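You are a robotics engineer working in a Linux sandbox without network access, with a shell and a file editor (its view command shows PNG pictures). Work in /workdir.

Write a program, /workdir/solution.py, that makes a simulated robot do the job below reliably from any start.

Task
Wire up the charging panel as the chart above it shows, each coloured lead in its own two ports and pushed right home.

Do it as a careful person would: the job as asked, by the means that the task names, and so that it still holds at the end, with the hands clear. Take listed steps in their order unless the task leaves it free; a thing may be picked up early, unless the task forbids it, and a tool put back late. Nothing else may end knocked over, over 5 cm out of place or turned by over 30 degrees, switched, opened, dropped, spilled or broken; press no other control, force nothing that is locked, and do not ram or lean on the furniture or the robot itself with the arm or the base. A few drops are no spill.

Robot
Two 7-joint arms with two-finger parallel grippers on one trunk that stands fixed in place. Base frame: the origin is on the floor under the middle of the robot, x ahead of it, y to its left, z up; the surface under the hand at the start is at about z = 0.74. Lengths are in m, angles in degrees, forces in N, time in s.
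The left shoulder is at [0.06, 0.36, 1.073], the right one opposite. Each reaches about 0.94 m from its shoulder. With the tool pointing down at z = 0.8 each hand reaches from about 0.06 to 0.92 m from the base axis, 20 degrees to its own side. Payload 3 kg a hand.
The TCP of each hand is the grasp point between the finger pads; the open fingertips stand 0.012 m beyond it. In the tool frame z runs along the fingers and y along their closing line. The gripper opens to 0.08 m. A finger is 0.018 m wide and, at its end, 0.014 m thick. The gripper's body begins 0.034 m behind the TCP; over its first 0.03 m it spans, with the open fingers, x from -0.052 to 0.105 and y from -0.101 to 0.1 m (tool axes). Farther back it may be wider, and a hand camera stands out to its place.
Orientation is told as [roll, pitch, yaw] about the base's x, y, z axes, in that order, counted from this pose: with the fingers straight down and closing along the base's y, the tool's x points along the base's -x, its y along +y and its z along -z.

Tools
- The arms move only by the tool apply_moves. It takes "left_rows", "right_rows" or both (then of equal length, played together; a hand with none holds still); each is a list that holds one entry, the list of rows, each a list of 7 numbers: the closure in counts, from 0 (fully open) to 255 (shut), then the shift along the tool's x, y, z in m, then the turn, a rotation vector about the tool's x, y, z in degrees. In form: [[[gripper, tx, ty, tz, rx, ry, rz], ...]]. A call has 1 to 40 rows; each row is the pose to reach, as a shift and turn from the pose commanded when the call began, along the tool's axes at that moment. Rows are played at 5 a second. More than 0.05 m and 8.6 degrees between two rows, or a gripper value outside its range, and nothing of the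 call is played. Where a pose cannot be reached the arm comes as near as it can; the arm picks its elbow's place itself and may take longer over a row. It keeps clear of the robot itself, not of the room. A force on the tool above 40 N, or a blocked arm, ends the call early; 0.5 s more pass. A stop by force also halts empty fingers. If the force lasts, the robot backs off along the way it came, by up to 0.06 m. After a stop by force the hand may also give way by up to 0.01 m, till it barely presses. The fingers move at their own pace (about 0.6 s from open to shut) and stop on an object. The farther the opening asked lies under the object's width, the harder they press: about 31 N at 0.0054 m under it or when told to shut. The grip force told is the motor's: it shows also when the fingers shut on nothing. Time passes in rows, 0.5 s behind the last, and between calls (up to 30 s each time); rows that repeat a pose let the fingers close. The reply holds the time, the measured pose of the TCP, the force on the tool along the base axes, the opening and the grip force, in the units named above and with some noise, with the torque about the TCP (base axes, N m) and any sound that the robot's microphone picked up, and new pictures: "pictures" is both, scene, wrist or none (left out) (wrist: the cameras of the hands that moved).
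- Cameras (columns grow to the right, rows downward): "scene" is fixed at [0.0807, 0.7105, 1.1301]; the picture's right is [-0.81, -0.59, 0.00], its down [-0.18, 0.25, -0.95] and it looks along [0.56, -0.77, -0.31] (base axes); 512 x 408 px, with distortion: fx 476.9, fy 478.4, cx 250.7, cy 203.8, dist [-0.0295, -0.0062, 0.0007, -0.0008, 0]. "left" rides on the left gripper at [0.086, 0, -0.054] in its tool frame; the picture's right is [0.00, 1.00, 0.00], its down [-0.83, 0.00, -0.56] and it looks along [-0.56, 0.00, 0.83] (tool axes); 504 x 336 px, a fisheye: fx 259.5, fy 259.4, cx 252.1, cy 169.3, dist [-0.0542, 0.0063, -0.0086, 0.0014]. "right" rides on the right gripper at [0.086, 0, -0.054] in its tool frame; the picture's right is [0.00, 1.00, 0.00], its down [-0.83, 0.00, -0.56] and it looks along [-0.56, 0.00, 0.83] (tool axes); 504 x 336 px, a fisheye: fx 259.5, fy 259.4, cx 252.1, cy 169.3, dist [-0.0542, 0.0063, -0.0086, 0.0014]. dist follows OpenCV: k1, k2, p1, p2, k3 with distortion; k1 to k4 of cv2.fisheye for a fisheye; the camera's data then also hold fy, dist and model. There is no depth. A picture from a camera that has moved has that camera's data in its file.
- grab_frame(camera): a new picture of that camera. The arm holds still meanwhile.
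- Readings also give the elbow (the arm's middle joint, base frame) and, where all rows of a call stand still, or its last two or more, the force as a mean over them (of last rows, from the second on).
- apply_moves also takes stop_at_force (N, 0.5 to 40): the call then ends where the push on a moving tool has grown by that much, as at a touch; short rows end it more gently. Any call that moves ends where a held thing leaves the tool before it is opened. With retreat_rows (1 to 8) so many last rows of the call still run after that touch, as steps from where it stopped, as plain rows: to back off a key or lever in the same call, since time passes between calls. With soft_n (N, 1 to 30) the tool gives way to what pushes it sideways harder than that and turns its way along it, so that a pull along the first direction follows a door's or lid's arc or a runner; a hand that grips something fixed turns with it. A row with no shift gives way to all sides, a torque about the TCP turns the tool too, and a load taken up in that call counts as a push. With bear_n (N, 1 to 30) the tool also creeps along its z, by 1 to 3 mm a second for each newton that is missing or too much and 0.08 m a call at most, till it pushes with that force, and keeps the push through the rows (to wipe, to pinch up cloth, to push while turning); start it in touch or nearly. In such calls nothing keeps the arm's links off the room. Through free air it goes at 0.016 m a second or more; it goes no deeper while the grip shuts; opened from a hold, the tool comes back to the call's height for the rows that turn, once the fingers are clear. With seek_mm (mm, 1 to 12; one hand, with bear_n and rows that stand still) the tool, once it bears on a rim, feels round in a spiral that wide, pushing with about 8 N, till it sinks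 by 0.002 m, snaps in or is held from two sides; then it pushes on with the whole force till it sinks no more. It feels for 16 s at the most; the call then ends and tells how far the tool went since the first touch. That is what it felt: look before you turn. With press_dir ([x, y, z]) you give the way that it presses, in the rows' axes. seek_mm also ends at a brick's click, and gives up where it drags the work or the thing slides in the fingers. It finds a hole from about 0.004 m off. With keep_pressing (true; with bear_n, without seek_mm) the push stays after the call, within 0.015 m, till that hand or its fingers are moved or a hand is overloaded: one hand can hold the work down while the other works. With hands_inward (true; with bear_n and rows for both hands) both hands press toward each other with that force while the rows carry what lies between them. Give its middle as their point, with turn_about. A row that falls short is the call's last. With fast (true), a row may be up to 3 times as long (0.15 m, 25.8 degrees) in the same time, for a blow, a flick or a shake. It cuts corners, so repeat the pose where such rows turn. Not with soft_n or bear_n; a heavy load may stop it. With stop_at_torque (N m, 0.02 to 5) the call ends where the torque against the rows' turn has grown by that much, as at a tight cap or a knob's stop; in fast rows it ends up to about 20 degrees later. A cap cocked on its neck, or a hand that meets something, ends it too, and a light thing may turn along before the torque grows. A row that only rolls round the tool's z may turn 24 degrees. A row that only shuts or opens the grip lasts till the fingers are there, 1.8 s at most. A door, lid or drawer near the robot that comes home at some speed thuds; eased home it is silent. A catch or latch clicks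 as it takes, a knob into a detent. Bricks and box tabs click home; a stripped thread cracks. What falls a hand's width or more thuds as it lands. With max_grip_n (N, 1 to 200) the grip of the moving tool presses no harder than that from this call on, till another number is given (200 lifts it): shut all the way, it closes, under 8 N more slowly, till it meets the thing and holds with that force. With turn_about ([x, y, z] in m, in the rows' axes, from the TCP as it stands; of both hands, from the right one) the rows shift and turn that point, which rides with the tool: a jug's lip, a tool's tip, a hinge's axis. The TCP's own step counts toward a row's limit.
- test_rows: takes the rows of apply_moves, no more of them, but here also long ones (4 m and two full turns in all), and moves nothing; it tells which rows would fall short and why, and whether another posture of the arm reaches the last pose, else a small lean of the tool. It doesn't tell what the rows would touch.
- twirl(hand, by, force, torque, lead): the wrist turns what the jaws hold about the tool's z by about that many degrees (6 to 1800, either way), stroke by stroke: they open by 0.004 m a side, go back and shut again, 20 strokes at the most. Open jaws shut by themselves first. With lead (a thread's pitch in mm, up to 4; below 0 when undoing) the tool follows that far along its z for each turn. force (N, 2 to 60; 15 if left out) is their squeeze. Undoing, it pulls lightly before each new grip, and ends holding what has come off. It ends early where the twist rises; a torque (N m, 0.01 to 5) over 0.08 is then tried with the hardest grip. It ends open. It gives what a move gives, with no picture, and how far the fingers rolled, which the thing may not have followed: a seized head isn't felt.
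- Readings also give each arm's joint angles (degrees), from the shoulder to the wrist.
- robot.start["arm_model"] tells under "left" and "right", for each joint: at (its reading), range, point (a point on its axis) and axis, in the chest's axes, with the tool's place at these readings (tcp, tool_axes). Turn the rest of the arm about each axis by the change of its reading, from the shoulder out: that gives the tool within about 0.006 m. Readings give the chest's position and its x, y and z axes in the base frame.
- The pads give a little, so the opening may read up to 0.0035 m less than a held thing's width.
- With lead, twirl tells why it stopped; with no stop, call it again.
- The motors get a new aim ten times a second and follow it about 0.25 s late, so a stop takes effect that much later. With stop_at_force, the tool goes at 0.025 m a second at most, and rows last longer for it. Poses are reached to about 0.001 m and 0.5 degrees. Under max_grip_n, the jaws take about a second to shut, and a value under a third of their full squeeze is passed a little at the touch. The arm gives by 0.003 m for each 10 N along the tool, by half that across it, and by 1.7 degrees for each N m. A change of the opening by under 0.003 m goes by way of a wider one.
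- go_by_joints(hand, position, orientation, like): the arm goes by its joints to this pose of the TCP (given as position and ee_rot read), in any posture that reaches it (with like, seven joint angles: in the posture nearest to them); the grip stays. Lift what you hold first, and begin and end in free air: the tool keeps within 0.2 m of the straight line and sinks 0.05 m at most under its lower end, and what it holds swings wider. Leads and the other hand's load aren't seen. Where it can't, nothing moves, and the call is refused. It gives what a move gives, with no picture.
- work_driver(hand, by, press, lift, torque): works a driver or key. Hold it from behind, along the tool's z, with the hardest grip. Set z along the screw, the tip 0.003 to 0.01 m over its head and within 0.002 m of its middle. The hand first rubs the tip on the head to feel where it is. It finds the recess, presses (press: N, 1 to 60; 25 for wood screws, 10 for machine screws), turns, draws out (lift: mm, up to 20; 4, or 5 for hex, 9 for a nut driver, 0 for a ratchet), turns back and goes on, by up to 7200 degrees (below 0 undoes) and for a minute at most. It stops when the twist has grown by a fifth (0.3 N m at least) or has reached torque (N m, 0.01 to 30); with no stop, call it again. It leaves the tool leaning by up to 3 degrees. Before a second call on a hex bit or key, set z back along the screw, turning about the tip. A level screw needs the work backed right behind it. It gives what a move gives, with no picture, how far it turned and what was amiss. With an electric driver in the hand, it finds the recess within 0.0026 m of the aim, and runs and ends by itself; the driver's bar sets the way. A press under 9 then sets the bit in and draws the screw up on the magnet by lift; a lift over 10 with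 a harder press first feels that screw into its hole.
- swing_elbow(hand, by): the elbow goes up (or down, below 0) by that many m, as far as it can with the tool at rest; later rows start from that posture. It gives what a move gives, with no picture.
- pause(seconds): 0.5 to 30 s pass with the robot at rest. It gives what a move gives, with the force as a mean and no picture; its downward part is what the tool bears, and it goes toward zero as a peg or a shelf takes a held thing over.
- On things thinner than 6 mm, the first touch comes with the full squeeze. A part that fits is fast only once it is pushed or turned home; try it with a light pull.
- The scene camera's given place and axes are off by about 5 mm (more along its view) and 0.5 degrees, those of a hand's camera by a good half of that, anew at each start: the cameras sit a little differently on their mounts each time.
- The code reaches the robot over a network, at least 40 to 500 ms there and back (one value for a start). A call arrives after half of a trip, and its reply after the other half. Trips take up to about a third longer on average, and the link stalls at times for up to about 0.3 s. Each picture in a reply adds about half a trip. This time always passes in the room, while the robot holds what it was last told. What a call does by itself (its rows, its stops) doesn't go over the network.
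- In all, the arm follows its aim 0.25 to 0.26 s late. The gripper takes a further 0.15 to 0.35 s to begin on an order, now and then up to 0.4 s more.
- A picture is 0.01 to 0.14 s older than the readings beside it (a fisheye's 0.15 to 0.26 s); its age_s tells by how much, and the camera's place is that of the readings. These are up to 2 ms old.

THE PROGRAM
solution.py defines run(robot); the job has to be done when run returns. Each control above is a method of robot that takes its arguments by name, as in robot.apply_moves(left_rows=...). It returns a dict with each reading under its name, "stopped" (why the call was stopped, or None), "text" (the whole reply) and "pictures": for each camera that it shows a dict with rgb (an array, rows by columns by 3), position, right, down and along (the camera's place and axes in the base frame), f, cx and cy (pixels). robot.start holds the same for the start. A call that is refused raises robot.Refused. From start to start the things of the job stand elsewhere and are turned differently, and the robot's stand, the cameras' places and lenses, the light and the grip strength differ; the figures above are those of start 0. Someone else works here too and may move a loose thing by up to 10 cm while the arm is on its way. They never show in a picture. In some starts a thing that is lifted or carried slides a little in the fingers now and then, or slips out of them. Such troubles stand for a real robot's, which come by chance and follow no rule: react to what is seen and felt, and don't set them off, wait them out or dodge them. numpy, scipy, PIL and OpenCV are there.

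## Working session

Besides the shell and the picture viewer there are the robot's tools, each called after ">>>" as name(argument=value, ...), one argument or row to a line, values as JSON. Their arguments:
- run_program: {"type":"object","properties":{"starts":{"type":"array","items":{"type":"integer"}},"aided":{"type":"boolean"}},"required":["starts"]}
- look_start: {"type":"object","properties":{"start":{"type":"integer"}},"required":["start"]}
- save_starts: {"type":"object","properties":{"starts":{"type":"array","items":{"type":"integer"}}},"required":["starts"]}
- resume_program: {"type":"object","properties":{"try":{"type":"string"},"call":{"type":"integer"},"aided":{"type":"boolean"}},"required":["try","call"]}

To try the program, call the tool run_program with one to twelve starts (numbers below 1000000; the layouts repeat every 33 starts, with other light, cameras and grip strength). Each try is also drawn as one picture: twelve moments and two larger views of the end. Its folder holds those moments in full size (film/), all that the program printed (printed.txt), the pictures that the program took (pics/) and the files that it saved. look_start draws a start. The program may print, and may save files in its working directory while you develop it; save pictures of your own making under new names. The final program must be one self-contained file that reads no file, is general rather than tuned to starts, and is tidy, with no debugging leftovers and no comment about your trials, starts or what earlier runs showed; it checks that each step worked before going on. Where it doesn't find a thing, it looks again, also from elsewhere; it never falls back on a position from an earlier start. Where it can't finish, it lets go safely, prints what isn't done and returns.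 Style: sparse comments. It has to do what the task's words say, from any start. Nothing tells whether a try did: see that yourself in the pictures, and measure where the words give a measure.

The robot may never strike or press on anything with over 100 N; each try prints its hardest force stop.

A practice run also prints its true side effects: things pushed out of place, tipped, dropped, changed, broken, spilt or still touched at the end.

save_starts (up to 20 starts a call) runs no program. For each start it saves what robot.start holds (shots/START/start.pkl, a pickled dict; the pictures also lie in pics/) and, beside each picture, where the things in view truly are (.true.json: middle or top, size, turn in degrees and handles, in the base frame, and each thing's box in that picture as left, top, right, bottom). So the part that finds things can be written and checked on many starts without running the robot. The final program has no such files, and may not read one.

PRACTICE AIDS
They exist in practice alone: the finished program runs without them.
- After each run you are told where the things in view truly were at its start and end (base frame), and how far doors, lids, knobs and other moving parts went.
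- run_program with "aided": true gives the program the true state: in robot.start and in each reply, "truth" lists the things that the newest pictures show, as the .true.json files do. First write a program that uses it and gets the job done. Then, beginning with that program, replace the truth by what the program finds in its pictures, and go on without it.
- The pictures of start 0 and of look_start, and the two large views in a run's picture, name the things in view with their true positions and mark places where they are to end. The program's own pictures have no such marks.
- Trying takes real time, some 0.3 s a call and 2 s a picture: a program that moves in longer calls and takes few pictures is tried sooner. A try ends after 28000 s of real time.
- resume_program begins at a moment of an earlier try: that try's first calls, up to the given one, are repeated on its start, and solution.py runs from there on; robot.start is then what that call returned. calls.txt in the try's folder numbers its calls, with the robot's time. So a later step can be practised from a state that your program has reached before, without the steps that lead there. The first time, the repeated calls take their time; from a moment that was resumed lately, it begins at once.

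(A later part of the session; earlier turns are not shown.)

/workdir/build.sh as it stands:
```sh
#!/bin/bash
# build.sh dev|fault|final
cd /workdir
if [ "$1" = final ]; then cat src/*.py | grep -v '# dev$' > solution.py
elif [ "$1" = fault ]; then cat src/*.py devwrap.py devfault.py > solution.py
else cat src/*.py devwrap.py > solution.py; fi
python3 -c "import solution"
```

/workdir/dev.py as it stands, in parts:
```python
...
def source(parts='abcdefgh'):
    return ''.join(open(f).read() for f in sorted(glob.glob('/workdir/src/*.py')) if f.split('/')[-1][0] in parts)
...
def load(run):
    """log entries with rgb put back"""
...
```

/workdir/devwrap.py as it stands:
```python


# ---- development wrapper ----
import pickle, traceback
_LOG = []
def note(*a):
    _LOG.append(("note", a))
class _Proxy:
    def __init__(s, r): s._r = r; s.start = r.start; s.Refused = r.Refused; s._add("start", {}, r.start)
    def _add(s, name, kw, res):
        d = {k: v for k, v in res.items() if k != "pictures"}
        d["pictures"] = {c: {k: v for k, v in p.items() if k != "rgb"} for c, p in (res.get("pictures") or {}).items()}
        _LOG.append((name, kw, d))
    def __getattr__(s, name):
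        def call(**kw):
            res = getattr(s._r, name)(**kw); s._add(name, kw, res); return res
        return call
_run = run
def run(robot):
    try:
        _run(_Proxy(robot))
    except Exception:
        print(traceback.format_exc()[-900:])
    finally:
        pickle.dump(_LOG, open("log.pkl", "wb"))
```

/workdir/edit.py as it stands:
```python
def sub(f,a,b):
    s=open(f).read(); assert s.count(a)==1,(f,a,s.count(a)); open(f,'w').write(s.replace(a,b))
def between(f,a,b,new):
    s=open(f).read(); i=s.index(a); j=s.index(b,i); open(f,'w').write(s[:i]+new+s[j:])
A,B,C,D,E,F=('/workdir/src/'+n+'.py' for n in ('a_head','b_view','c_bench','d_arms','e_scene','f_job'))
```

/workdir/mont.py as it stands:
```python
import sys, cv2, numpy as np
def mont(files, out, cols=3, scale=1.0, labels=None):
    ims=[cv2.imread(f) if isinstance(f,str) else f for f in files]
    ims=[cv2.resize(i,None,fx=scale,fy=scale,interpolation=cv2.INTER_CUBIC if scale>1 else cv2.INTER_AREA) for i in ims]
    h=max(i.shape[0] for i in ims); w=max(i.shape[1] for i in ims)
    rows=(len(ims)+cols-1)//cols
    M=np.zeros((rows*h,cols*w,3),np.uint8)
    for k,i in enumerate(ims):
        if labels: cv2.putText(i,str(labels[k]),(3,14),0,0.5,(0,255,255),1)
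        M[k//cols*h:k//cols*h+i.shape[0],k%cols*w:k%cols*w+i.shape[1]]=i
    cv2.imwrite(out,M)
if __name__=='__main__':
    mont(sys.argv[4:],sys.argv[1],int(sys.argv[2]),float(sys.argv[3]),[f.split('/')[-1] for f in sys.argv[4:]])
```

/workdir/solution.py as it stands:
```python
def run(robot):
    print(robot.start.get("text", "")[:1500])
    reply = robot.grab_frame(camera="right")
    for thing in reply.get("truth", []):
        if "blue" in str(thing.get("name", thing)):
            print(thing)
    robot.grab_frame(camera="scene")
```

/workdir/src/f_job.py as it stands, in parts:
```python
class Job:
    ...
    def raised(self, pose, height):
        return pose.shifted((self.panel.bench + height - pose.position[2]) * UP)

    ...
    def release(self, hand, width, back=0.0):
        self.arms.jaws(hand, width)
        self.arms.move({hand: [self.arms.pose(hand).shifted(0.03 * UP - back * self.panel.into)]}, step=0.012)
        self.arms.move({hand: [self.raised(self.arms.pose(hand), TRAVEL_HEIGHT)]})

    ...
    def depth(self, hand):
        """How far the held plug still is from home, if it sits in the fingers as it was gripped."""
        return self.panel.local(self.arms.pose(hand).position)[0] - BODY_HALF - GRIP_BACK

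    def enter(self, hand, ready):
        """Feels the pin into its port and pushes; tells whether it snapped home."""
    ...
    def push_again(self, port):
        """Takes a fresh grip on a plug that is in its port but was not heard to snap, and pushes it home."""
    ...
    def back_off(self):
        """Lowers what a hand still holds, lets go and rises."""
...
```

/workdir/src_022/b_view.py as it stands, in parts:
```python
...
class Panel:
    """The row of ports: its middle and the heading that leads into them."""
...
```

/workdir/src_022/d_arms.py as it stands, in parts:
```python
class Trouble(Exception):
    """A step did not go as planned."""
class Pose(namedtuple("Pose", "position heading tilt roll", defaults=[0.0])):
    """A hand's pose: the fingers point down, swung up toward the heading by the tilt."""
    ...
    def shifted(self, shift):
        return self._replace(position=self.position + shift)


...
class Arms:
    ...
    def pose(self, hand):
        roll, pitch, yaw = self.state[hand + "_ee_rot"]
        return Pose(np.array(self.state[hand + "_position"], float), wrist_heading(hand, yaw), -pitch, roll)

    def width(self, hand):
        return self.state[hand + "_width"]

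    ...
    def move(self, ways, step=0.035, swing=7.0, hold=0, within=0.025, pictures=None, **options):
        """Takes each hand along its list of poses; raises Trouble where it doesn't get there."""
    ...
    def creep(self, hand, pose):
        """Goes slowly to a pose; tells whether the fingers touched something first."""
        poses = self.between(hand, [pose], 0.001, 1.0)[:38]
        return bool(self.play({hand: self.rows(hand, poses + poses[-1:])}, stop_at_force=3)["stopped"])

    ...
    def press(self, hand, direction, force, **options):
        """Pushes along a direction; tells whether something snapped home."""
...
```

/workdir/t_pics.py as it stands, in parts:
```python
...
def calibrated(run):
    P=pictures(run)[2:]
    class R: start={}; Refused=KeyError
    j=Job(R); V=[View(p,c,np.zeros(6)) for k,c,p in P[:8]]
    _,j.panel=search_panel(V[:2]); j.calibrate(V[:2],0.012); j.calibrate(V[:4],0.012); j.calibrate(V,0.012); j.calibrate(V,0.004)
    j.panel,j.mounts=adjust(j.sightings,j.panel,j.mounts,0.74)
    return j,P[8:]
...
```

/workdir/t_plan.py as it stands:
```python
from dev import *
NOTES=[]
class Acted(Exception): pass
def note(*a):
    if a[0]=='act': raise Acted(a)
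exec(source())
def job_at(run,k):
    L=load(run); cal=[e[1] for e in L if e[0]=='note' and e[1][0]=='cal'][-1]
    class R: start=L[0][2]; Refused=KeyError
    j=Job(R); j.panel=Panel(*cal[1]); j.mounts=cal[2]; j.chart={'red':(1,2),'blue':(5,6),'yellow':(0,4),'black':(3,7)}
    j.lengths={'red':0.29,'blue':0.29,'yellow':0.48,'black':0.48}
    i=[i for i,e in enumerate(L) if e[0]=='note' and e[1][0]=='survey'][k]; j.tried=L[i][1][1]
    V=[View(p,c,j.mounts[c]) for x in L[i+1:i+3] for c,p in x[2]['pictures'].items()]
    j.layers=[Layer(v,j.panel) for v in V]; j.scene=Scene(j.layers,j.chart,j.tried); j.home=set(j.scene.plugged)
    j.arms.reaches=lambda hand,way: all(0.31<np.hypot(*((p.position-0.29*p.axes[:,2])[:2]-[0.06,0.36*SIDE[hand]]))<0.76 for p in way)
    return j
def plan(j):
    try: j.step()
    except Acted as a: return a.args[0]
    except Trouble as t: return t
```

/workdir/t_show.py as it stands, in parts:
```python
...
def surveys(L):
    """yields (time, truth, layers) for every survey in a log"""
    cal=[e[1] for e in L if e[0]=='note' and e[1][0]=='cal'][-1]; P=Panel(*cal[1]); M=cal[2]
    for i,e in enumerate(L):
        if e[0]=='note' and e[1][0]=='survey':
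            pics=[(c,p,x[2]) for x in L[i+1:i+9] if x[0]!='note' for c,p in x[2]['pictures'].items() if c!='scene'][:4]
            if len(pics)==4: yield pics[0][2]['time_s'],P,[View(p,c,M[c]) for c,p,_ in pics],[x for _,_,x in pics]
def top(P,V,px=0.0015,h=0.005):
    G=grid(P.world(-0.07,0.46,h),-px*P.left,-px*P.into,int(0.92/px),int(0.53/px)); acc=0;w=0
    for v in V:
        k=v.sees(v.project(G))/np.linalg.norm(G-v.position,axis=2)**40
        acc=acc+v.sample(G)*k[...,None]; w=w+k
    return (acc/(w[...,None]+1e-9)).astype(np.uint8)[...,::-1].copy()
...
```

```bash
cd /workdir && cp final_032.py solution.py && python - <<'EOF'
import pickle,glob,numpy as np
from collections import Counter
from dev import *
exec(source('abc'))
import __main__
tot=Counter()
for f in sorted(glob.glob('runs/*/log.pkl')):
    r=f.split('/')[1]
    if int(r[:3])<15: continue
    try: L=pickle.load(open(f,'rb'))
    except Exception as e: print(r,e); continue
    cur=None; seq=[]; out=[]
    for i,e in enumerate(L):
        if e[0]=='note' and e[1][0] in('act','survey'):
            if seq: out.append((cur,seq))
            cur=e[1][1:5] if e[1][0]=='act' else None; seq=[]
        if e[0]=='note' and e[1][0]=='press': seq.append((bool(e[1][1]),round(1000*float(e[1][2]),1),round(L[i-1][2]['time_s']-L[i-2][2]['time_s'],1) if L[i-2][0]!='note' else None))
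    for cur,seq in out:
        tot[(r[:3],cur[0],tuple(s[0] for s in seq))]+=1
        if not seq[-1][0] or len(seq)>2 or not seq[0][0]: print(r,cur,seq)
for k in sorted(tot): print(k,tot[k])
EOF
```

```text
015_start13 ('plug', 'black', 'left', 3) [(False, 1.9, 20.6), (True, -1.8, None)]
015_start2 ('plug', 'yellow', 'left', 0) [(False, 1.1, 12.6), (True, -2.8, None)]
015_start27 ('plug', 'blue', 'right', 6) [(False, 2.1, 6.8), (True, -3.2, None)]
015_start31 ('plug', 'black', 'right', 3) [(False, 1.6, 19.9), (True, -1.2, None)]
015_start6 ('plug', 'blue', 'right', 5) [(False, -1.3, 21.0), (True, -4.6, None)]
016_start0 ('again', 6, 'right') [(False, 2.9, 1.6)]
016_start0 ('again', 6, 'right') [(False, 3.2, 1.6)]
016_start15 ('plug', 'red', 'right', 2) [(False, 2.7, 20.0), (True, -0.5, None)]
016_start15 ('plug', 'black', 'right', 3) [(False, 2.6, 20.4), (False, 2.3, None)]
017_start13 ('plug', 'blue', 'right', 5) [(False, 3.5, 10.8), (True, -0.6, None)]
017_start13 ('plug', 'yellow', 'left', 0) [(False, 2.5, 11.8), (True, -1.7, None)]
017_start29 ('plug', 'red', 'left', 1) [(False, -1.0, 13.7), (True, -3.2, None)]
017_start29 ('again', 1, 'left') [(False, 3.9, 1.8)]
017_start29 ('again', 1, 'left') [(False, 4.0, 1.8)]
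017_start29 ('plug', 'blue', 'right', 6) [(False, 0.9, 20.4), (True, -1.8, None)]
017_start9 ('plug', 'yellow', 'left', 0) [(False, 1.0, 20.7), (True, -1.4, None)]
018_start103637 ('plug', 'blue', 'right', 5) [(False, -0.6, 20.8), (True, -3.4, None)]
018_start103637 ('plug', 'yellow', 'left', 0) [(False, 0.3, 20.5), (True, -3.0, None)]
018_start2210 ('plug', 'blue', 'right', 5) [(False, -2.7, 6.3), (True, -4.0, None)]
018_start70104 ('plug', 'red', 'left', 1) [(False, -0.7, 20.4), (True, -3.1, None)]
021_start33002 ('plug', 'yellow', 'left', 0) [(False, 0.4, 20.5), (True, -3.0, None)]
021_start42905 ('plug', 'yellow', 'left', 0) [(False, 0.3, 20.6), (True, -2.2, None)]
021_start62711 ('plug', 'blue', 'right', 5) [(False, -0.5, 20.2), (True, -3.4, None)]
023_start396052 ('plug', 'blue', 'right', 6) [(False, 2.6, 5.5), (True, -1.9, None)]
023_start399092 ('plug', 'yellow', 'left', 0) [(False, -0.9, 20.4), (True, -3.0, None)]
030_start402133 ('plug', 'red', 'left', 2) [(False, 0.5, 4.9), (True, -3.6, None)]
031_start402133 ('plug', 'blue', 'right', 6) [(False, 2.7, 20.1), (True, 1.0, None)]
031_start402133 ('plug', 'black', 'left', 3) [(False, 0.8, 21.2), (True, -1.9, None)]
031_start402133 ('again', 2, 'left') [(False, 3.9, 1.6)]
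031_start402133 ('again', 2, 'left') [(False, 3.3, 1.7)]
('015', 'plug', (False, True)) 5
('015', 'plug', (True,)) 91
('016', 'again', (False,)) 2
('016', 'again', (True,)) 1
('016', 'plug', (False, False)) 1
('016', 'plug', (False, True)) 1
('016', 'plug', (True,)) 47
('017', 'again', (False,)) 2
('017', 'plug', (False, True)) 5
('017', 'plug', (True,)) 59
('018', 'plug', (False, True)) 4
('018', 'plug', (True,)) 92
('021', 'plug', (False, True)) 3
('021', 'plug', (True, True)) 93
('023', 'plug', (False, True)) 2
('023', 'plug', (True, True)) 30
('030', 'plug', (False, True)) 1
('030', 'plug', (True, True)) 7
('031', 'again', (False,)) 2
('031', 'plug', (False, True)) 2
('031', 'plug', (True, True)) 5
```

```bash
cd /workdir && cp -r src src_032 && python - <<'EOF'
from edit import *
between(F,'    def enter(self, hand, ready):','    def push_again(self, port):','''    def enter(self, hand, ready):
        """Feels the pin into its port and pushes; tells whether it snapped home."""
        arms = self.arms
        for spiral in (5, 9):
            if arms.width(hand) < 0.008:
                raise Trouble("the plug slipped away")
            arms.move({hand: [ready]}, step=0.006, hold=1, within=0.004)
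            snapped = arms.press(hand, self.panel.into, SEEK_PUSH, seek_mm=spiral)
            note("press", snapped, self.depth(hand))  # dev
            gave_way = self.depth(hand) < 0.012
            if snapped or gave_way and self.is_caught(hand):
                # The snap can come a little before the bottom.
                snapped |= arms.press(hand, self.panel.into, FIRM_PUSH)
                note("press", snapped, self.depth(hand))  # dev
                return snapped
            arms.move({hand: [arms.pose(hand).shifted((self.depth(hand) - 0.03) * self.panel.into)]}, step=0.006)
            if gave_way:
                raise Trouble("the plug gave way in the fingers")
        raise Trouble("the plug did not go in")

    def is_caught(self, hand):
        """Whether the pin is in a hole: drawn back a little, it still cannot go sideways."""
        drawn = self.arms.pose(hand).shifted(-0.006 * self.panel.into)
        self.arms.move({hand: [drawn]}, step=0.003, hold=1)
        caught = self.arms.creep(hand, self.arms.pose(hand).shifted(0.007 * self.panel.left))
        note("caught", caught, self.depth(hand))  # dev
        self.arms.move({hand: [drawn]}, step=0.003)
        return caught

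''')
EOF
python - <<'EOF'
import sys; sys.argv=['x']
from t_pics import *
j,P=calibrated('033_start723494')
open('/workdir/stub_state.txt','w').write(f"_PANEL={[*map(float,j.panel.middle),float(j.panel.heading)]}\n_MOUNTS={ {k:[float(x) for x in v] for k,v in j.mounts.items()} }\n")
print(open('/workdir/stub_state.txt').read())
EOF
cat > stub_tail.py <<'EOF'

def _show(robot, job, what):
    r = robot.grab_frame(camera="right")
    s = job.arms.state
    print(what, "t", s["time_s"], "depth", round(job.depth("right"), 4), s["right_position"], s["right_wrist_force"], s["right_width"],
          [(t["centre"], t.get("tilt")) for t in r.get("truth", []) if t["name"] == "blue banana plug" and t["centre"][1] > -0.19])
def _work(self):
    robot = self.arms.robot
    self.panel = Panel(*_PANEL); self.mounts = {k: np.array(v) for k, v in _MOUNTS.items()}; self.bench = 0.74
    self.chart = {'red': (1, 2), 'blue': (5, 6), 'yellow': (0, 4), 'black': (3, 7)}
    self.lengths = {'red': 0.26, 'blue': 0.26, 'yellow': 0.5, 'black': 0.5}
    self.tried = {0, 1, 2, 5, 6, 7}; self.home = {0, 1, 2, 6, 7}
    arms, hand = self.arms, "right"
    arms.closure[hand] = 255.0
    held = Pose(np.array(_HELD[:3]), _HELD[3], 28.0)
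    try:
        print("enter ->", self.enter(hand, arms.pose(hand)))
        self.release(hand, PLUG_JAWS, 0.008); self.home.add(5)
    except Trouble as trouble:
        print("trouble", trouble); _show(robot, self, "withdrawn")
        if self.depth(hand) > 0.012 and arms.width(hand) > 0.008:
            self.tried.discard(5)
            here = arms.pose(hand).shifted(-0.015 * self.panel.into)
            arms.move({hand: [here, self.raised(here, 0.078), self.raised(held, 0.078), held.shifted(0.006 * UP)]}, step=0.015, swing=6)
            _show(robot, self, "laid back")
        self.back_off()
    self.find_panel = self.find_chart = lambda: None
    _real_work(self)
_real_work = Job.work
Job.work = _work
_note = note
def note(*a):
    _note(*a)
    if a[0] in ("press", "caught"): print(a)
    if a[0] == "act": print(a[:4])
EOF
./build.sh dev && cat stub_state.txt >> solution.py && echo "_HELD=[0.6386,-0.1068,0.7551,36.3]" >> solution.py && cat stub_tail.py >> solution.py && python -c "import solution"
```

```text
_PANEL=[0.7497709024059459, 0.02328782912122386, 0.7859994322730869, -0.060651812177115266]
_MOUNTS={'left': [0.0023243327755042664, -0.0002684219306945037, -0.005786231865255846, 0.005224351242251833, 0.004769756090162453, 0.002543569856112233], 'right': [0.002402905896176494, -0.0016771690294212704, 0.005637328679678565, 0.007348369129378911, -0.000544588533992473, 0.0037483560384704577]}
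```

>>> resume_program(
  try="033_start723494",
  call=201,
  aided=true,
)

```text
start 723494: the program ran to its end; ended at 697 s after 81 calls; force stops 0; side effects: none; picture: runs/039_start723494/film.png
truly, at the start (base frame, m): red patch lead middle [0.549, -0.064, 0.743]; red banana plug middle [0.645, -0.01, 0.747], turned 98.0 degrees; red banana plug middle [0.656, -0.089, 0.747], turned 98.0 degrees; yellow patch lead middle [0.485, 0.181, 0.743]; yellow banana plug middle [0.64, 0.242, 0.747], turned 83.0 degrees; yellow banana plug middle [0.621, 0.087, 0.748], turned 83.0 degrees; blue patch lead middle [0.589, 0.097, 0.743]; blue banana plug middle [0.696, 0.126, 0.747], turned 84.0 degrees; blue banana plug middle [0.687, 0.046, 0.747], turned 84.0 degrees; black patch lead middle [0.498, -0.207, 0.743]; black banana plug middle [0.577, -0.061, 0.748], turned 124.0 degrees; black banana plug middle [0.663, -0.191, 0.747], turned 123.0 degrees; wire guard middle [0.61, 0.49, 0.783], turned 90.0 degrees; swivel hook middle [0.505, 0.495, 0.767], turned -90.0 degrees; wet cell middle [0.655, -0.452, 0.792], turned -88.0 degrees; wet cell middle [0.55, -0.452, 0.792], turned -94.0 degrees
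truly, at the end (base frame, m): red patch lead middle [0.641, 0.2, 0.777]; red banana plug middle [0.743, 0.254, 0.786], turned 90.0 degrees; red banana plug middle [0.743, 0.145, 0.786], turned 90.0 degrees; yellow patch lead middle [0.63, 0.135, 0.76]; yellow banana plug middle [0.743, 0.312, 0.786], turned 90.0 degrees; yellow banana plug middle [0.743, -0.043, 0.786], turned 90.0 degrees; blue patch lead middle [0.641, -0.155, 0.78]; blue banana plug middle [0.743, -0.101, 0.786], turned 90.0 degrees; blue banana plug middle [0.743, -0.208, 0.786], turned 90.0 degrees; black patch lead middle [0.63, -0.09, 0.759]; black banana plug middle [0.743, 0.087, 0.786], turned 90.0 degrees; black banana plug middle [0.743, -0.266, 0.786], turned 90.0 degrees; bulb middle [0.51, 0.6, 0.773], turned 90.0 degrees; wet cell middle [0.55, -0.537, 0.792], turned -87.0 degrees; lamp globe middle [0.675, 0.575, 0.774], turned 90.0 degrees; blue cell carrier middle [0.645, -0.772, 0.812], turned -90.0 degrees
('press', False, np.float64(0.0069458778149554985))
('caught', False, np.float64(0.009853286205471306))
trouble the plug gave way in the fingers
withdrawn t 518.9 depth 0.0298 [0.6913, -0.0952, 0.7916] [0.3, -0.3, 0.5] 0.0141 [([0.706, -0.095, 0.794], 123)]
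laid back t 522.7 depth 0.083 [0.6381, -0.1064, 0.7616] [-0.4, 0.0, 1.2] 0.0141 [([0.65, -0.098, 0.764], 123)]
('act', 'plug', 'blue', 'right')
('press', True, np.float64(-0.0016604688082898535))
('press', True, np.float64(-0.002760362334609502))
('act', 'plug', 'black', 'left')
('press', True, np.float64(-0.002161774147221268))
('press', True, np.float64(-0.003061879500323196))
('act', 'plug', 'yellow', 'left')
('press', True, np.float64(-0.0018993889422085006))
('press', True, np.float64(-0.0025998119794549204))
All four leads are in their ports and pushed home.
```

```bash
cd /workdir && ./build.sh dev && cat >> solution.py <<'EOF'
SEEK_PUSH = 9
_note = note
def note(*a):
    _note(*a)
    if a[0] in ("press", "caught"): print(a[0], bool(a[1]), round(1000 * a[2], 1), end="; ")
    if a[0] == "act" and a[1] != "cable": print("\n", a[1:5], end=" ")
EOF
python -c "import solution"; awk '{d=$2-p; p=$2; printf "%s:%.1f%s ", $1,d,($4=="test_rows"?"T":($4=="apply_moves"?"":$4))}' runs/032_start704464/calls.txt; ls runs/032_start704464 runs/032_start704464/film
```

```text
1:2.2 2:3.9 3:2.7 4:2.6 5:4.6 6:2.6 7:2.3 8:8.1 9:5.5 10:2.2 11:3.5 12:1.2 13:1.3 14:1.3 15:1.8 16:3.9 17:2.2 18:6.5 19:0.3T 20:0.2T 21:3.2 22:1.9 23:1.7 24:1.5 25:1.7 26:1.9 27:4.7 28:1.5 29:1.5 30:1.5 31:1.3 32:1.7 33:3.9 34:2.3 35:7.3 36:0.2T 37:4.1 38:2.2 39:1.7 40:1.6 41:1.9 42:1.9 43:6.4 44:5.1 45:1.5 46:1.5 47:1.3 48:1.7 49:3.9 50:2.3 51:6.8 52:0.2T 53:3.9 54:2.4 55:1.7 56:1.7 57:1.6 58:1.8 59:1.9 60:0.2T 61:2.7 62:1.7 63:1.1 64:20.1 65:1.7 66:2.5 67:1.3 68:1.5 69:3.8 70:2.3 71:7.4 72:0.2T 73:4.3 74:2.2 75:1.7 76:1.6 77:1.7 78:1.9 79:1.8 80:0.2T 81:3.1 82:1.7 83:1.1 84:6.6 85:1.7 86:2.5 87:1.4 88:1.4 89:4.7 90:2.3 91:6.5 92:0.3T 93:0.2T 94:3.5 95:1.7 96:1.7 97:1.5 98:1.7 99:1.9 100:2.7 101:1.3 102:1.4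 103:1.7 104:1.3 105:1.7 106:4.3 107:2.3 108:7.3 109:0.2T 110:4.7 111:2.2 112:1.7 113:1.8 114:1.7 115:1.7 116:6.1 117:5.1 118:1.4 119:1.7 120:1.4 121:1.6 122:5.1 123:2.2 124:6.8 125:0.3T 126:3.4 127:2.5 128:1.6 129:1.6 130:1.6 131:2.0 132:1.9 133:0.2T 134:1.9 135:1.6 136:1.1 137:5.6 138:1.7 139:2.5 140:1.3 141:1.5 142:5.1 143:2.2 144:6.7 145:0.3T 146:3.0 147:1.8 148:1.7 149:1.5 150:1.5 151:1.9 152:1.3 153:1.7 154:0.2T 155:2.7 156:1.6 157:1.1 158:5.6 159:1.8 160:1.9 161:1.3 162:1.5 163:5.0 164:2.3 165:5.5 166:0.2T 167:2.7 168:1.7 169:1.7 170:1.6 171:1.5 172:1.7 173:1.9 174:0.1T 175:1.9 176:1.7 177:1.1 178:5.8 179:1.8 180:2.5 181:1.5 182:1.4 183:4.3 184:2.3 185:5.6 186:0.3T 187:3.4 188:1.7 189:1.7 190:1.6 191:1.6 192:1.8 193:2.0 194:0.1T 195:2.7 196:1.7 197:1.1 198:11.9 199:1.7 200:2.5 201:1.3 202:1.5 203:4.3 204:2.3 205:5.7 206:0.2T 207:2.7 208:1.5 209:1.6 210:1.6 211:1.5 212:2.5 213:1.7 214:0.2T 215:2.9 216:1.7 217:1.1 218:5.2 219:1.6 220:2.6 221:1.3 222:1.4 223:3.9 224:2.3 225:5.2 226:0.2T 227:4.5 228:1.3 229:1.7 230:1.6 231:1.5 232:2.1 233:1.3 234:1.9 235:0.2T 236:4.5 237:1.7 238:1.1 239:13.3 240:1.8 241:2.3 242:1.3 243:1.5 244:4.2 245:2.3 246:5.9 247:4.2 248:2.3 249:6.4 runs/032_start704464:
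calls.txt
film
film.png
pics
printed.txt
solution.py

runs/032_start704464/film:
00_0s.png
01_29s.png
02_58s.png
03_83s.png
04_110s.png
05_141s.png
06_207s.png
07_258s.png
08_333s.png
09_411s.png
10_537s.png
11_630s.png
```

>>> run_program(
  starts=[723494,704464,837747],
  aided=true,
)

```text
start 723494: the program ran to its end; ended at 700 s after 268 calls; force stops 0; side effects: none; picture: runs/040_start723494/film.png
truly, at the start (base frame, m): red patch lead middle [0.549, -0.064, 0.743]; red banana plug middle [0.645, -0.01, 0.747], turned 98.0 degrees; red banana plug middle [0.656, -0.089, 0.747], turned 98.0 degrees; yellow patch lead middle [0.485, 0.181, 0.743]; yellow banana plug middle [0.64, 0.242, 0.747], turned 83.0 degrees; yellow banana plug middle [0.621, 0.087, 0.748], turned 83.0 degrees; blue patch lead middle [0.589, 0.097, 0.743]; blue banana plug middle [0.696, 0.126, 0.747], turned 84.0 degrees; blue banana plug middle [0.687, 0.046, 0.747], turned 84.0 degrees; black patch lead middle [0.498, -0.207, 0.743]; black banana plug middle [0.577, -0.061, 0.748], turned 124.0 degrees; black banana plug middle [0.663, -0.191, 0.747], turned 123.0 degrees; wire guard middle [0.61, 0.49, 0.783], turned 90.0 degrees; swivel hook middle [0.505, 0.495, 0.767], turned -90.0 degrees; wet cell middle [0.655, -0.452, 0.792], turned -88.0 degrees; wet cell middle [0.55, -0.452, 0.792], turned -94.0 degrees
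truly, at the end (base frame, m): red patch lead middle [0.641, 0.2, 0.777]; red banana plug middle [0.743, 0.254, 0.786], turned 90.0 degrees; red banana plug middle [0.743, 0.145, 0.786], turned 89.0 degrees; yellow patch lead middle [0.63, 0.134, 0.759]; yellow banana plug middle [0.743, 0.312, 0.786], turned 90.0 degrees; yellow banana plug middle [0.743, -0.043, 0.786], turned 90.0 degrees; blue patch lead middle [0.642, -0.155, 0.776]; blue banana plug middle [0.743, -0.101, 0.786], turned 89.0 degrees; blue banana plug middle [0.743, -0.208, 0.786], turned 90.0 degrees; black patch lead middle [0.63, -0.09, 0.759]; black banana plug middle [0.743, 0.087, 0.786], turned 90.0 degrees; black banana plug middle [0.743, -0.266, 0.786], turned 90.0 degrees; bulb middle [0.51, 0.6, 0.773], turned 90.0 degrees; wet cell middle [0.55, -0.537, 0.792], turned -87.0 degrees; lamp globe middle [0.675, 0.575, 0.774], turned 90.0 degrees; blue cell carrier middle [0.645, -0.772, 0.812], turned -90.0 degrees

 ('plug', 'yellow', 'left', 0) press False 1.9; caught True 7.5; press True -0.7; 
 ('plug', 'red', 'left', 1) press True -2.2; press True -4.4; 
 ('plug', 'red', 'left', 2) press False -0.3; caught True -0.2; press True -2.5; 
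 ('plug', 'black', 'right', 7) press False -1.0; caught True -0.3; press True -3.2; 
 ('plug', 'blue', 'right', 6) press False 1.1; caught True 1.4; press True -1.9; 
 ('plug', 'blue', 'right', 5) press False 2.6; caught True 8.3; press True -2.3; 
 ('plug', 'black', 'left', 3) press True -1.8; press True -3.4; 
 ('plug', 'yellow', 'left', 4) press True -1.8; press True -3.6; All four leads are in their ports and pushed home.

start 704464: the program ran to its end; ended at 678 s after 267 calls; force stops 0; side effects: none; picture: runs/040_start704464/film.png
truly, at the start (base frame, m): red patch lead middle [0.578, -0.01, 0.743]; red banana plug middle [0.689, -0.008, 0.747], turned 70.0 degrees; red banana plug middle [0.661, -0.083, 0.747], turned 69.0 degrees; yellow patch lead middle [0.514, 0.235, 0.743]; yellow banana plug middle [0.66, 0.315, 0.747], turned 91.0 degrees; yellow banana plug middle [0.661, 0.159, 0.747], turned 91.0 degrees; blue patch lead middle [0.568, 0.037, 0.745]; blue banana plug middle [0.645, 0.114, 0.747], turned 116.0 degrees; blue banana plug middle [0.68, 0.043, 0.748], turned 111.0 degrees; black patch lead middle [0.534, -0.138, 0.743]; black banana plug middle [0.698, -0.16, 0.747], turned 54.0 degrees; black banana plug middle [0.607, -0.286, 0.747], turned 54.0 degrees; swivel hook middle [0.505, 0.495, 0.767], turned -90.0 degrees; wire guard middle [0.61, 0.49, 0.783], turned 90.0 degrees; bulb middle [0.51, 0.6, 0.773], turned 90.0 degrees
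truly, at the end (base frame, m): red patch lead middle [0.642, 0.2, 0.777]; red banana plug middle [0.743, 0.254, 0.786], turned 90.0 degrees; red banana plug middle [0.743, 0.145, 0.786], turned 90.0 degrees; yellow patch lead middle [0.63, 0.134, 0.759]; yellow banana plug middle [0.743, 0.311, 0.786], turned 90.0 degrees; yellow banana plug middle [0.743, -0.044, 0.786], turned 90.0 degrees; blue patch lead middle [0.643, -0.154, 0.772]; blue banana plug middle [0.743, -0.101, 0.786], turned 90.0 degrees; blue banana plug middle [0.743, -0.208, 0.786], turned 90.0 degrees; black patch lead middle [0.629, -0.09, 0.76]; black banana plug middle [0.743, 0.086, 0.786], turned 90.0 degrees; black banana plug middle [0.743, -0.266, 0.786], turned 90.0 degrees; bulb middle [0.51, 0.6, 0.773], turned 90.0 degrees; wet cell middle [0.55, -0.537, 0.792], turned -87.0 degrees; lamp globe middle [0.675, 0.575, 0.774], turned 90.0 degrees; blue cell carrier middle [0.645, -0.773, 0.812], turned -90.0 degrees

 ('plug', 'blue', 'right', 6) press False 3.5; caught True 9.0; press True -1.2; 
 ('plug', 'blue', 'right', 5) press False 4.6; caught True 8.4; press True -0.4; 
 ('plug', 'red', 'left', 1) press True -0.8; press True -2.7; 
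 ('plug', 'red', 'left', 2) press False 3.4; caught True 9.0; press True -1.5; 
 ('plug', 'yellow', 'left', 0) press True -2.0; press True -3.7; 
 ('plug', 'yellow', 'left', 4) press True -1.5; press True -3.2; 
 ('plug', 'black', 'right', 7) press False 1.9; caught True 2.7; press True -1.0; 
 ('plug', 'black', 'left', 3) press True -1.0; press True -2.8; All four leads are in their ports and pushed home.

start 837747: the program ran to its end; ended at 652 s after 271 calls; force stops 0; side effects: none; picture: runs/040_start837747/film.png
truly, at the start (base frame, m): red patch lead middle [0.579, -0.173, 0.743]; red banana plug middle [0.689, -0.159, 0.747], turned 76.0 degrees; red banana plug middle [0.669, -0.237, 0.747], turned 76.0 degrees; yellow patch lead middle [0.576, 0.04, 0.744]; yellow banana plug middle [0.692, 0.157, 0.747], turned 108.0 degrees; yellow banana plug middle [0.74, 0.008, 0.747], turned 106.0 degrees; blue patch lead middle [0.622, -0.06, 0.744]; blue banana plug middle [0.729, -0.035, 0.748], turned 81.0 degrees; blue banana plug middle [0.719, -0.115, 0.747], turned 83.0 degrees; black patch lead middle [0.488, -0.278, 0.743]; black banana plug middle [0.653, -0.289, 0.747], turned 58.0 degrees; black banana plug middle [0.57, -0.421, 0.747], turned 58.0 degrees
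truly, at the end (base frame, m): red patch lead middle [0.691, 0.05, 0.777]; red banana plug middle [0.793, 0.103, 0.786], turned 90.0 degrees; red banana plug middle [0.793, -0.005, 0.786], turned 89.0 degrees; yellow patch lead middle [0.681, -0.021, 0.762]; yellow banana plug middle [0.793, 0.161, 0.786], turned -90.0 degrees; yellow banana plug middle [0.793, -0.193, 0.786], turned 90.0 degrees; blue patch lead middle [0.691, -0.305, 0.777]; blue banana plug middle [0.793, -0.251, 0.786], turned 90.0 degrees; blue banana plug middle [0.793, -0.358, 0.786], turned 90.0 degrees; black patch lead middle [0.679, -0.24, 0.761]; black banana plug middle [0.793, -0.063, 0.786], turned 90.0 degrees; black banana plug middle [0.793, -0.416, 0.786], turned 90.0 degrees; wet cell middle [0.6, -0.687, 0.792], turned -87.0 degrees; wet cell middle [0.6, -0.603, 0.792], turned -94.0 degrees; dry cell middle [0.59, 0.74, 0.765], turned -65.0 degrees; wet cell middle [0.705, -0.687, 0.792], turned 86.0 degrees

 ('plug', 'red', 'left', 1) press True -0.4; press True -2.1; 
 ('plug', 'red', 'right', 2) press False -0.0; caught True 1.0; press True -2.0; 
 ('plug', 'blue', 'right', 6) press False 1.9; caught True 7.9; press True -2.4; 
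 ('plug', 'blue', 'right', 5) press True -1.3; press True -2.5; 
 ('plug', 'yellow', 'left', 0) press False 2.5; caught True 8.0; press True -2.1; 
 ('plug', 'yellow', 'right', 4) press True -0.4; press True -1.7; 
 ('plug', 'black', 'right', 7) press False 0.2; caught True 0.4; press True -2.1; 
 ('plug', 'black', 'right', 3) press False 2.9; caught True 7.8; press True -1.7; All four leads are in their ports and pushed home.
```

```bash
cd /workdir && python - <<'EOF'
import sys; sys.argv=['x']
from t_show import *
L=load('040_start837747'); S=list(surveys(L)); t,P,V,R=S[-2]
im=top(P,V,0.0009)[:420]
cv2.imwrite('v/m.png',im)
for r in R:
    for th in r.get('truth',[]):
        if th['name']=='yellow banana plug': print(th)
    break
EOF
cat > solution.py <<'EOF'
def run(robot):
    print([line for line in robot.start.get("text", "").splitlines() if "elbow" not in line and "chest" not in line and "torque" not in line], robot.start.get("stopped"))
EOF
```

```text
{'name': 'yellow banana plug', 'centre': [0.793, 0.161, 0.786], 'size': [0.015, 0.015, 0.05], 'yaw': -90.0, 'tilt': 90, 'foot_top_z': [0.777, 0.794]}
{'name': 'yellow banana plug', 'centre': [0.793, -0.193, 0.786], 'size': [0.015, 0.015, 0.05], 'yaw': 90.0, 'tilt': 90, 'foot_top_z': [0.776, 0.796]}
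```

View /workdir/v/m.png

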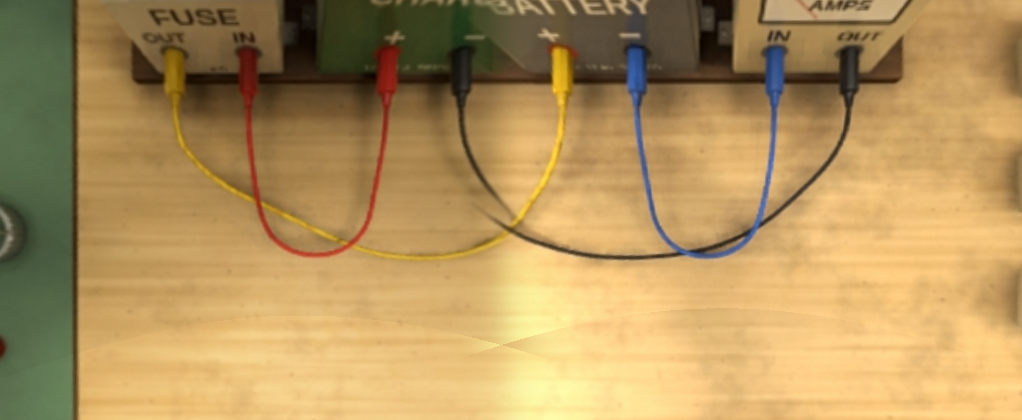

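>>> resume_program(
  try="032_start704464",
  call=212,
)

```text
start 704464: the program ran to its end; ended at 530 s after 0 calls; force stops 1, the hardest at 40 N; side effects: none; picture: runs/041_start704464/film.png
truly, at the start (base frame, m): red patch lead middle [0.578, -0.01, 0.743]; red banana plug middle [0.689, -0.008, 0.747], turned 70.0 degrees; red banana plug middle [0.661, -0.083, 0.747], turned 69.0 degrees; yellow patch lead middle [0.514, 0.235, 0.743]; yellow banana plug middle [0.66, 0.315, 0.747], turned 91.0 degrees; yellow banana plug middle [0.661, 0.159, 0.747], turned 91.0 degrees; blue patch lead middle [0.568, 0.037, 0.745]; blue banana plug middle [0.645, 0.114, 0.747], turned 116.0 degrees; blue banana plug middle [0.68, 0.043, 0.748], turned 111.0 degrees; black patch lead middle [0.534, -0.138, 0.743]; black banana plug middle [0.698, -0.16, 0.747], turned 54.0 degrees; black banana plug middle [0.607, -0.286, 0.747], turned 54.0 degrees; swivel hook middle [0.505, 0.495, 0.767], turned -90.0 degrees; wire guard middle [0.61, 0.49, 0.783], turned 90.0 degrees; bulb middle [0.51, 0.6, 0.773], turned 90.0 degrees
truly, at the end (base frame, m): red patch lead middle [0.641, 0.199, 0.778]; red banana plug middle [0.743, 0.253, 0.786], turned 90.0 degrees; red banana plug middle [0.743, 0.144, 0.786], turned 90.0 degrees; yellow patch lead middle [0.63, 0.134, 0.76]; yellow banana plug middle [0.743, 0.311, 0.786], turned 90.0 degrees; yellow banana plug middle [0.743, -0.044, 0.786], turned 90.0 degrees; blue patch lead middle [0.643, -0.154, 0.771]; blue banana plug middle [0.743, -0.101, 0.786], turned 89.0 degrees; blue banana plug middle [0.743, -0.208, 0.786], turned 90.0 degrees; black patch lead middle [0.438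, -0.106, 0.743]; black banana plug middle [0.491, 0.094, 0.748], turned 127.0 degrees; black banana plug middle [0.603, -0.283, 0.748], turned 50.0 degrees; wet cell middle [0.55, -0.453, 0.792], turned -94.0 degrees; wet cell middle [0.655, -0.452, 0.792], turned -88.0 degrees; bulb middle [0.51, 0.6, 0.773], turned 90.0 degrees; wet cell middle [0.76, -0.452, 0.792], turned 94.0 degrees
['time_s: 529.6', 'left_position: [0.5368, 0.6802, 1.0062]', 'left_ee_rot: [0.0, 0.0, 0.0]', 'left_wrist_force: [-0.2, 0.2, 0.8]', 'left_width: 0.08', 'left_gripper_force: 0.1', 'left_joint angles: [8.2, 11.5, -43.8, 117.6, 9.8, 54.4, -40.7]', 'right_position: [0.587, -0.2691, 0.7552]', 'right_ee_rot: [-0.1, -28.1, -40.0]', 'right_wrist_force: [0.5, 1.2, 0.5]', 'right_width: 0.0273', 'right_gripper_force: 0.1', 'right_joint angles: [54.8, 43.0, -40.8, 134.9, -21.4, -2.8, 87.0]', "right joints allow a turn about the tool's z of: [110.0, -340.0]", 'stops so far: 1, the hardest at 40 N', "stopped in row 8 (right hand): the force on the tool changed by as much as was asked; the commanded pose now lies on the row's line, as far along as the tool got"] stopped in row 8 (right hand): the force on the tool changed by as much as was asked; the commanded pose now lies on the row's line, as far along as the tool got
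```

>>> resume_program(
  try="032_start704464",
  call=211,
)

```text
start 704464: the program ran to its end; ended at 527 s after 0 calls; force stops 1, the hardest at 40 N; side effects: none; picture: runs/042_start704464/film.png
truly, at the start (base frame, m): red patch lead middle [0.578, -0.01, 0.743]; red banana plug middle [0.689, -0.008, 0.747], turned 70.0 degrees; red banana plug middle [0.661, -0.083, 0.747], turned 69.0 degrees; yellow patch lead middle [0.514, 0.235, 0.743]; yellow banana plug middle [0.66, 0.315, 0.747], turned 91.0 degrees; yellow banana plug middle [0.661, 0.159, 0.747], turned 91.0 degrees; blue patch lead middle [0.568, 0.037, 0.745]; blue banana plug middle [0.645, 0.114, 0.747], turned 116.0 degrees; blue banana plug middle [0.68, 0.043, 0.748], turned 111.0 degrees; black patch lead middle [0.534, -0.138, 0.743]; black banana plug middle [0.698, -0.16, 0.747], turned 54.0 degrees; black banana plug middle [0.607, -0.286, 0.747], turned 54.0 degrees; swivel hook middle [0.505, 0.495, 0.767], turned -90.0 degrees; wire guard middle [0.61, 0.49, 0.783], turned 90.0 degrees; bulb middle [0.51, 0.6, 0.773], turned 90.0 degrees
truly, at the end (base frame, m): red patch lead middle [0.641, 0.199, 0.778]; red banana plug middle [0.743, 0.253, 0.786], turned 90.0 degrees; red banana plug middle [0.743, 0.144, 0.786], turned 90.0 degrees; yellow patch lead middle [0.63, 0.134, 0.76]; yellow banana plug middle [0.743, 0.311, 0.786], turned 90.0 degrees; yellow banana plug middle [0.743, -0.044, 0.786], turned 90.0 degrees; blue patch lead middle [0.643, -0.154, 0.771]; blue banana plug middle [0.743, -0.101, 0.786], turned 89.0 degrees; blue banana plug middle [0.743, -0.208, 0.786], turned 90.0 degrees; black patch lead middle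 [0.438, -0.106, 0.743]; black banana plug middle [0.491, 0.094, 0.748], turned 127.0 degrees; black banana plug middle [0.603, -0.283, 0.748], turned 50.0 degrees; wet cell middle [0.55, -0.453, 0.792], turned -94.0 degrees; wet cell middle [0.655, -0.452, 0.792], turned -88.0 degrees; bulb middle [0.51, 0.6, 0.773], turned 90.0 degrees; wet cell middle [0.76, -0.452, 0.792], turned 94.0 degrees
['time_s: 527.1', 'left_position: [0.5369, 0.6803, 1.0061]', 'left_ee_rot: [0.0, 0.0, 0.0]', 'left_wrist_force: [-0.2, 0.3, 0.7]', 'left_width: 0.08', 'left_gripper_force: 0.1', 'left_joint angles: [8.3, 11.5, -43.8, 117.6, 9.8, 54.4, -40.7]', 'right_position: [0.5874, -0.2689, 0.7619]', 'right_ee_rot: [-0.1, -28.1, -40.0]', 'right_wrist_force: [0.5, 1.3, 0.5]', 'right_width: 0.0273', 'right_gripper_force: 0.1', 'right_joint angles: [55.2, 41.8, -41.3, 135.3, -21.8, -2.1, 86.8]', "right joints allow a turn about the tool's z of: [110.0, -330.0]", 'stops so far: 1, the hardest at 40 N'] None
```

```bash
cd /workdir && python - <<'EOF'
import pickle,glob,numpy as np
from dev import *
exec(source('abc'))
np.set_printoptions(precision=2,suppress=True)
rows=[]
for f in sorted(glob.glob('runs/*/log.pkl')):
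    r=f.split('/')[1]
    if int(r[:3]) not in (18,21,23,40): continue
    L=[e for e in pickle.load(open(f,'rb')) if e[0]!='note']
    for i,e in enumerate(L):
        if e[0]=='apply_moves' and e[1].get('stop_at_force')==3:
            h='left' if 'left_rows' in e[1] else 'right'; s=e[2]; p=L[i-1][2]
            if h+'_position' not in p or s[h+'_position'][2]>0.77: continue
            tilt=-s[h+'_ee_rot'][1]; R=e[1][h+'_rows'][0]
            rows.append((r,round(tilt),bool(s['stopped']),1000*(p[h+'_position'][2]-0.74),1000*(s[h+'_position'][2]-0.74),len(R),s[h+'_joint angles'][5],L[i+1][1].get('stop_at_force')==3))
for tilt in (0,28):
    a=[x for x in rows if abs(x[1]-tilt)<3]
    print('tilt',tilt,'creeps',len(a),'stopped',sum(x[2] for x in a))
    z=np.array([x[4] for x in a if not x[2] and not x[7]]); print(' end height when free, percentiles',np.percentile(z,[0,5,25,50,75,95,100]))
    z=np.array([x[4] for x in a if x[2]]); print(' end height when stopped',np.percentile(z,[0,5,25,50,75,95,100]) if len(z) else '')
print([(x[0],round(x[3],1),round(x[4],1),x[6]) for x in rows if x[2] and x[1]>20][:30])
EOF
```

```text
tilt 0 creeps 294 stopped 58
 end height when free, percentiles [12.2  12.4  12.7  12.9  13.15 13.5  13.6 ]
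 end height when stopped [12.1  12.2  12.22 12.4  12.47 12.51 16.7 ]
tilt 28 creeps 401 stopped 4
 end height when free, percentiles [14.8 15.1 15.4 15.7 16.  16.2 16.4]
 end height when stopped [15.   15.   15.   15.05 15.12 15.18 15.2 ]
[('018_start6926', 18.5, 15.2, -23.9), ('018_start70104', 16.9, 15.0, 16.8), ('021_start42905', 17.5, 15.0, -7.9), ('040_start704464', 17.5, 15.1, -12.8)]
```

```bash
cd /workdir && cat > solution.py <<'EOF'
def run(robot):
    print([line for line in robot.start.get("text", "").splitlines() if any(k in line for k in ("stop", "position", "wrist_force", "heard", "went", "width")) and "chest" not in line])
EOF
```

```text
(no output)
```

>>> resume_program(
  try="032_start704464",
  call=64,
)

```text
start 704464: the program ran to its end; ended at 182 s after 0 calls; force stops 0; side effects: cb blue lead b is still touched; picture: runs/043_start704464/film.png
truly, at the start (base frame, m): red patch lead middle [0.578, -0.01, 0.743]; red banana plug middle [0.689, -0.008, 0.747], turned 70.0 degrees; red banana plug middle [0.661, -0.083, 0.747], turned 69.0 degrees; yellow patch lead middle [0.514, 0.235, 0.743]; yellow banana plug middle [0.66, 0.315, 0.747], turned 91.0 degrees; yellow banana plug middle [0.661, 0.159, 0.747], turned 91.0 degrees; blue patch lead middle [0.568, 0.037, 0.745]; blue banana plug middle [0.645, 0.114, 0.747], turned 116.0 degrees; blue banana plug middle [0.68, 0.043, 0.748], turned 111.0 degrees; black patch lead middle [0.534, -0.138, 0.743]; black banana plug middle [0.698, -0.16, 0.747], turned 54.0 degrees; black banana plug middle [0.607, -0.286, 0.747], turned 54.0 degrees; swivel hook middle [0.505, 0.495, 0.767], turned -90.0 degrees; wire guard middle [0.61, 0.49, 0.783], turned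 90.0 degrees; bulb middle [0.51, 0.6, 0.773], turned 90.0 degrees
truly, at the end (base frame, m): red patch lead middle [0.579, -0.009, 0.743]; red banana plug middle [0.689, -0.008, 0.748], turned 71.0 degrees; red banana plug middle [0.666, -0.068, 0.748], turned 78.0 degrees; yellow patch lead middle [0.514, 0.235, 0.743]; yellow banana plug middle [0.66, 0.315, 0.747], turned 91.0 degrees; yellow banana plug middle [0.661, 0.159, 0.747], turned 91.0 degrees; blue patch lead middle [0.602, -0.196, 0.758]; blue banana plug middle [0.612, -0.081, 0.748], turned 136.0 degrees; blue banana plug middle [0.743, -0.208, 0.786], turned 89.0 degrees; black patch lead middle [0.438, -0.106, 0.743]; black banana plug middle [0.491, 0.094, 0.748], turned 127.0 degrees; black banana plug middle [0.603, -0.283, 0.748], turned 50.0 degrees; bulb middle [0.51, 0.6, 0.773], turned 90.0 degrees; wet cell middle [0.76, -0.452, 0.792], turned 94.0 degrees; wet cell middle [0.655, -0.452, 0.792], turned -88.0 degrees; lamp globe middle [0.675, 0.575, 0.774], turned 90.0 degrees
['left_position: [0.5372, 0.6792, 1.0015]', 'left_wrist_force: [-0.1, 0.2, 0.8]', 'left_width: 0.08', 'right_position: [0.7218, -0.2076, 0.7945]', 'right_wrist_force: [-1.6, -1.1, -0.2]', 'right_width: 0.0136', 'the right tool went since the first touch: [0.0065, 0.0008, 0.0005]', 'heard: snap', 'stopped in row 5 (right hand): it sank and bears again, or is held from two sides; the commanded pose is now the measured one']
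```

>>> resume_program(
  try="032_start704464",
  call=151,
)

```text
start 704464: the program ran to its end; ended at 391 s after 0 calls; force stops 1, the hardest at 40 N; side effects: none; picture: runs/044_start704464/film.png
truly, at the start (base frame, m): red patch lead middle [0.578, -0.01, 0.743]; red banana plug middle [0.689, -0.008, 0.747], turned 70.0 degrees; red banana plug middle [0.661, -0.083, 0.747], turned 69.0 degrees; yellow patch lead middle [0.514, 0.235, 0.743]; yellow banana plug middle [0.66, 0.315, 0.747], turned 91.0 degrees; yellow banana plug middle [0.661, 0.159, 0.747], turned 91.0 degrees; blue patch lead middle [0.568, 0.037, 0.745]; blue banana plug middle [0.645, 0.114, 0.747], turned 116.0 degrees; blue banana plug middle [0.68, 0.043, 0.748], turned 111.0 degrees; black patch lead middle [0.534, -0.138, 0.743]; black banana plug middle [0.698, -0.16, 0.747], turned 54.0 degrees; black banana plug middle [0.607, -0.286, 0.747], turned 54.0 degrees; swivel hook middle [0.505, 0.495, 0.767], turned -90.0 degrees; wire guard middle [0.61, 0.49, 0.783], turned 90.0 degrees; bulb middle [0.51, 0.6, 0.773], turned 90.0 degrees
truly, at the end (base frame, m): red patch lead middle [0.613, 0.244, 0.76]; red banana plug middle [0.743, 0.253, 0.786], turned 90.0 degrees; red banana plug middle [0.657, 0.147, 0.748], turned 55.0 degrees; yellow patch lead middle [0.525, 0.19, 0.745]; yellow banana plug middle [0.66, 0.316, 0.748], turned 99.0 degrees; yellow banana plug middle [0.669, 0.061, 0.748], turned 75.0 degrees; blue patch lead middle [0.643, -0.154, 0.771]; blue banana plug middle [0.743, -0.101, 0.786], turned 89.0 degrees; blue banana plug middle [0.743, -0.208, 0.786], turned 90.0 degrees; black patch lead middle [0.438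, -0.106, 0.743]; black banana plug middle [0.491, 0.094, 0.748], turned 127.0 degrees; black banana plug middle [0.603, -0.283, 0.748], turned 50.0 degrees; wet cell middle [0.55, -0.537, 0.792], turned -87.0 degrees; blue cell carrier middle [0.645, -0.773, 0.812], turned -90.0 degrees; wet cell middle [0.655, -0.537, 0.792], turned 86.0 degrees; wet cell middle [0.55, -0.453, 0.792], turned -94.0 degrees
['left_position: [0.6413, 0.1586, 0.7562]', 'left_wrist_force: [0.3, -0.3, 0.4]', 'left_width: 0.0271', 'right_position: [0.5414, -0.681, 1.0025]', 'right_wrist_force: [-0.4, -0.3, 0.3]', 'right_width: 0.0801', 'stops so far: 1, the hardest at 40 N']
```

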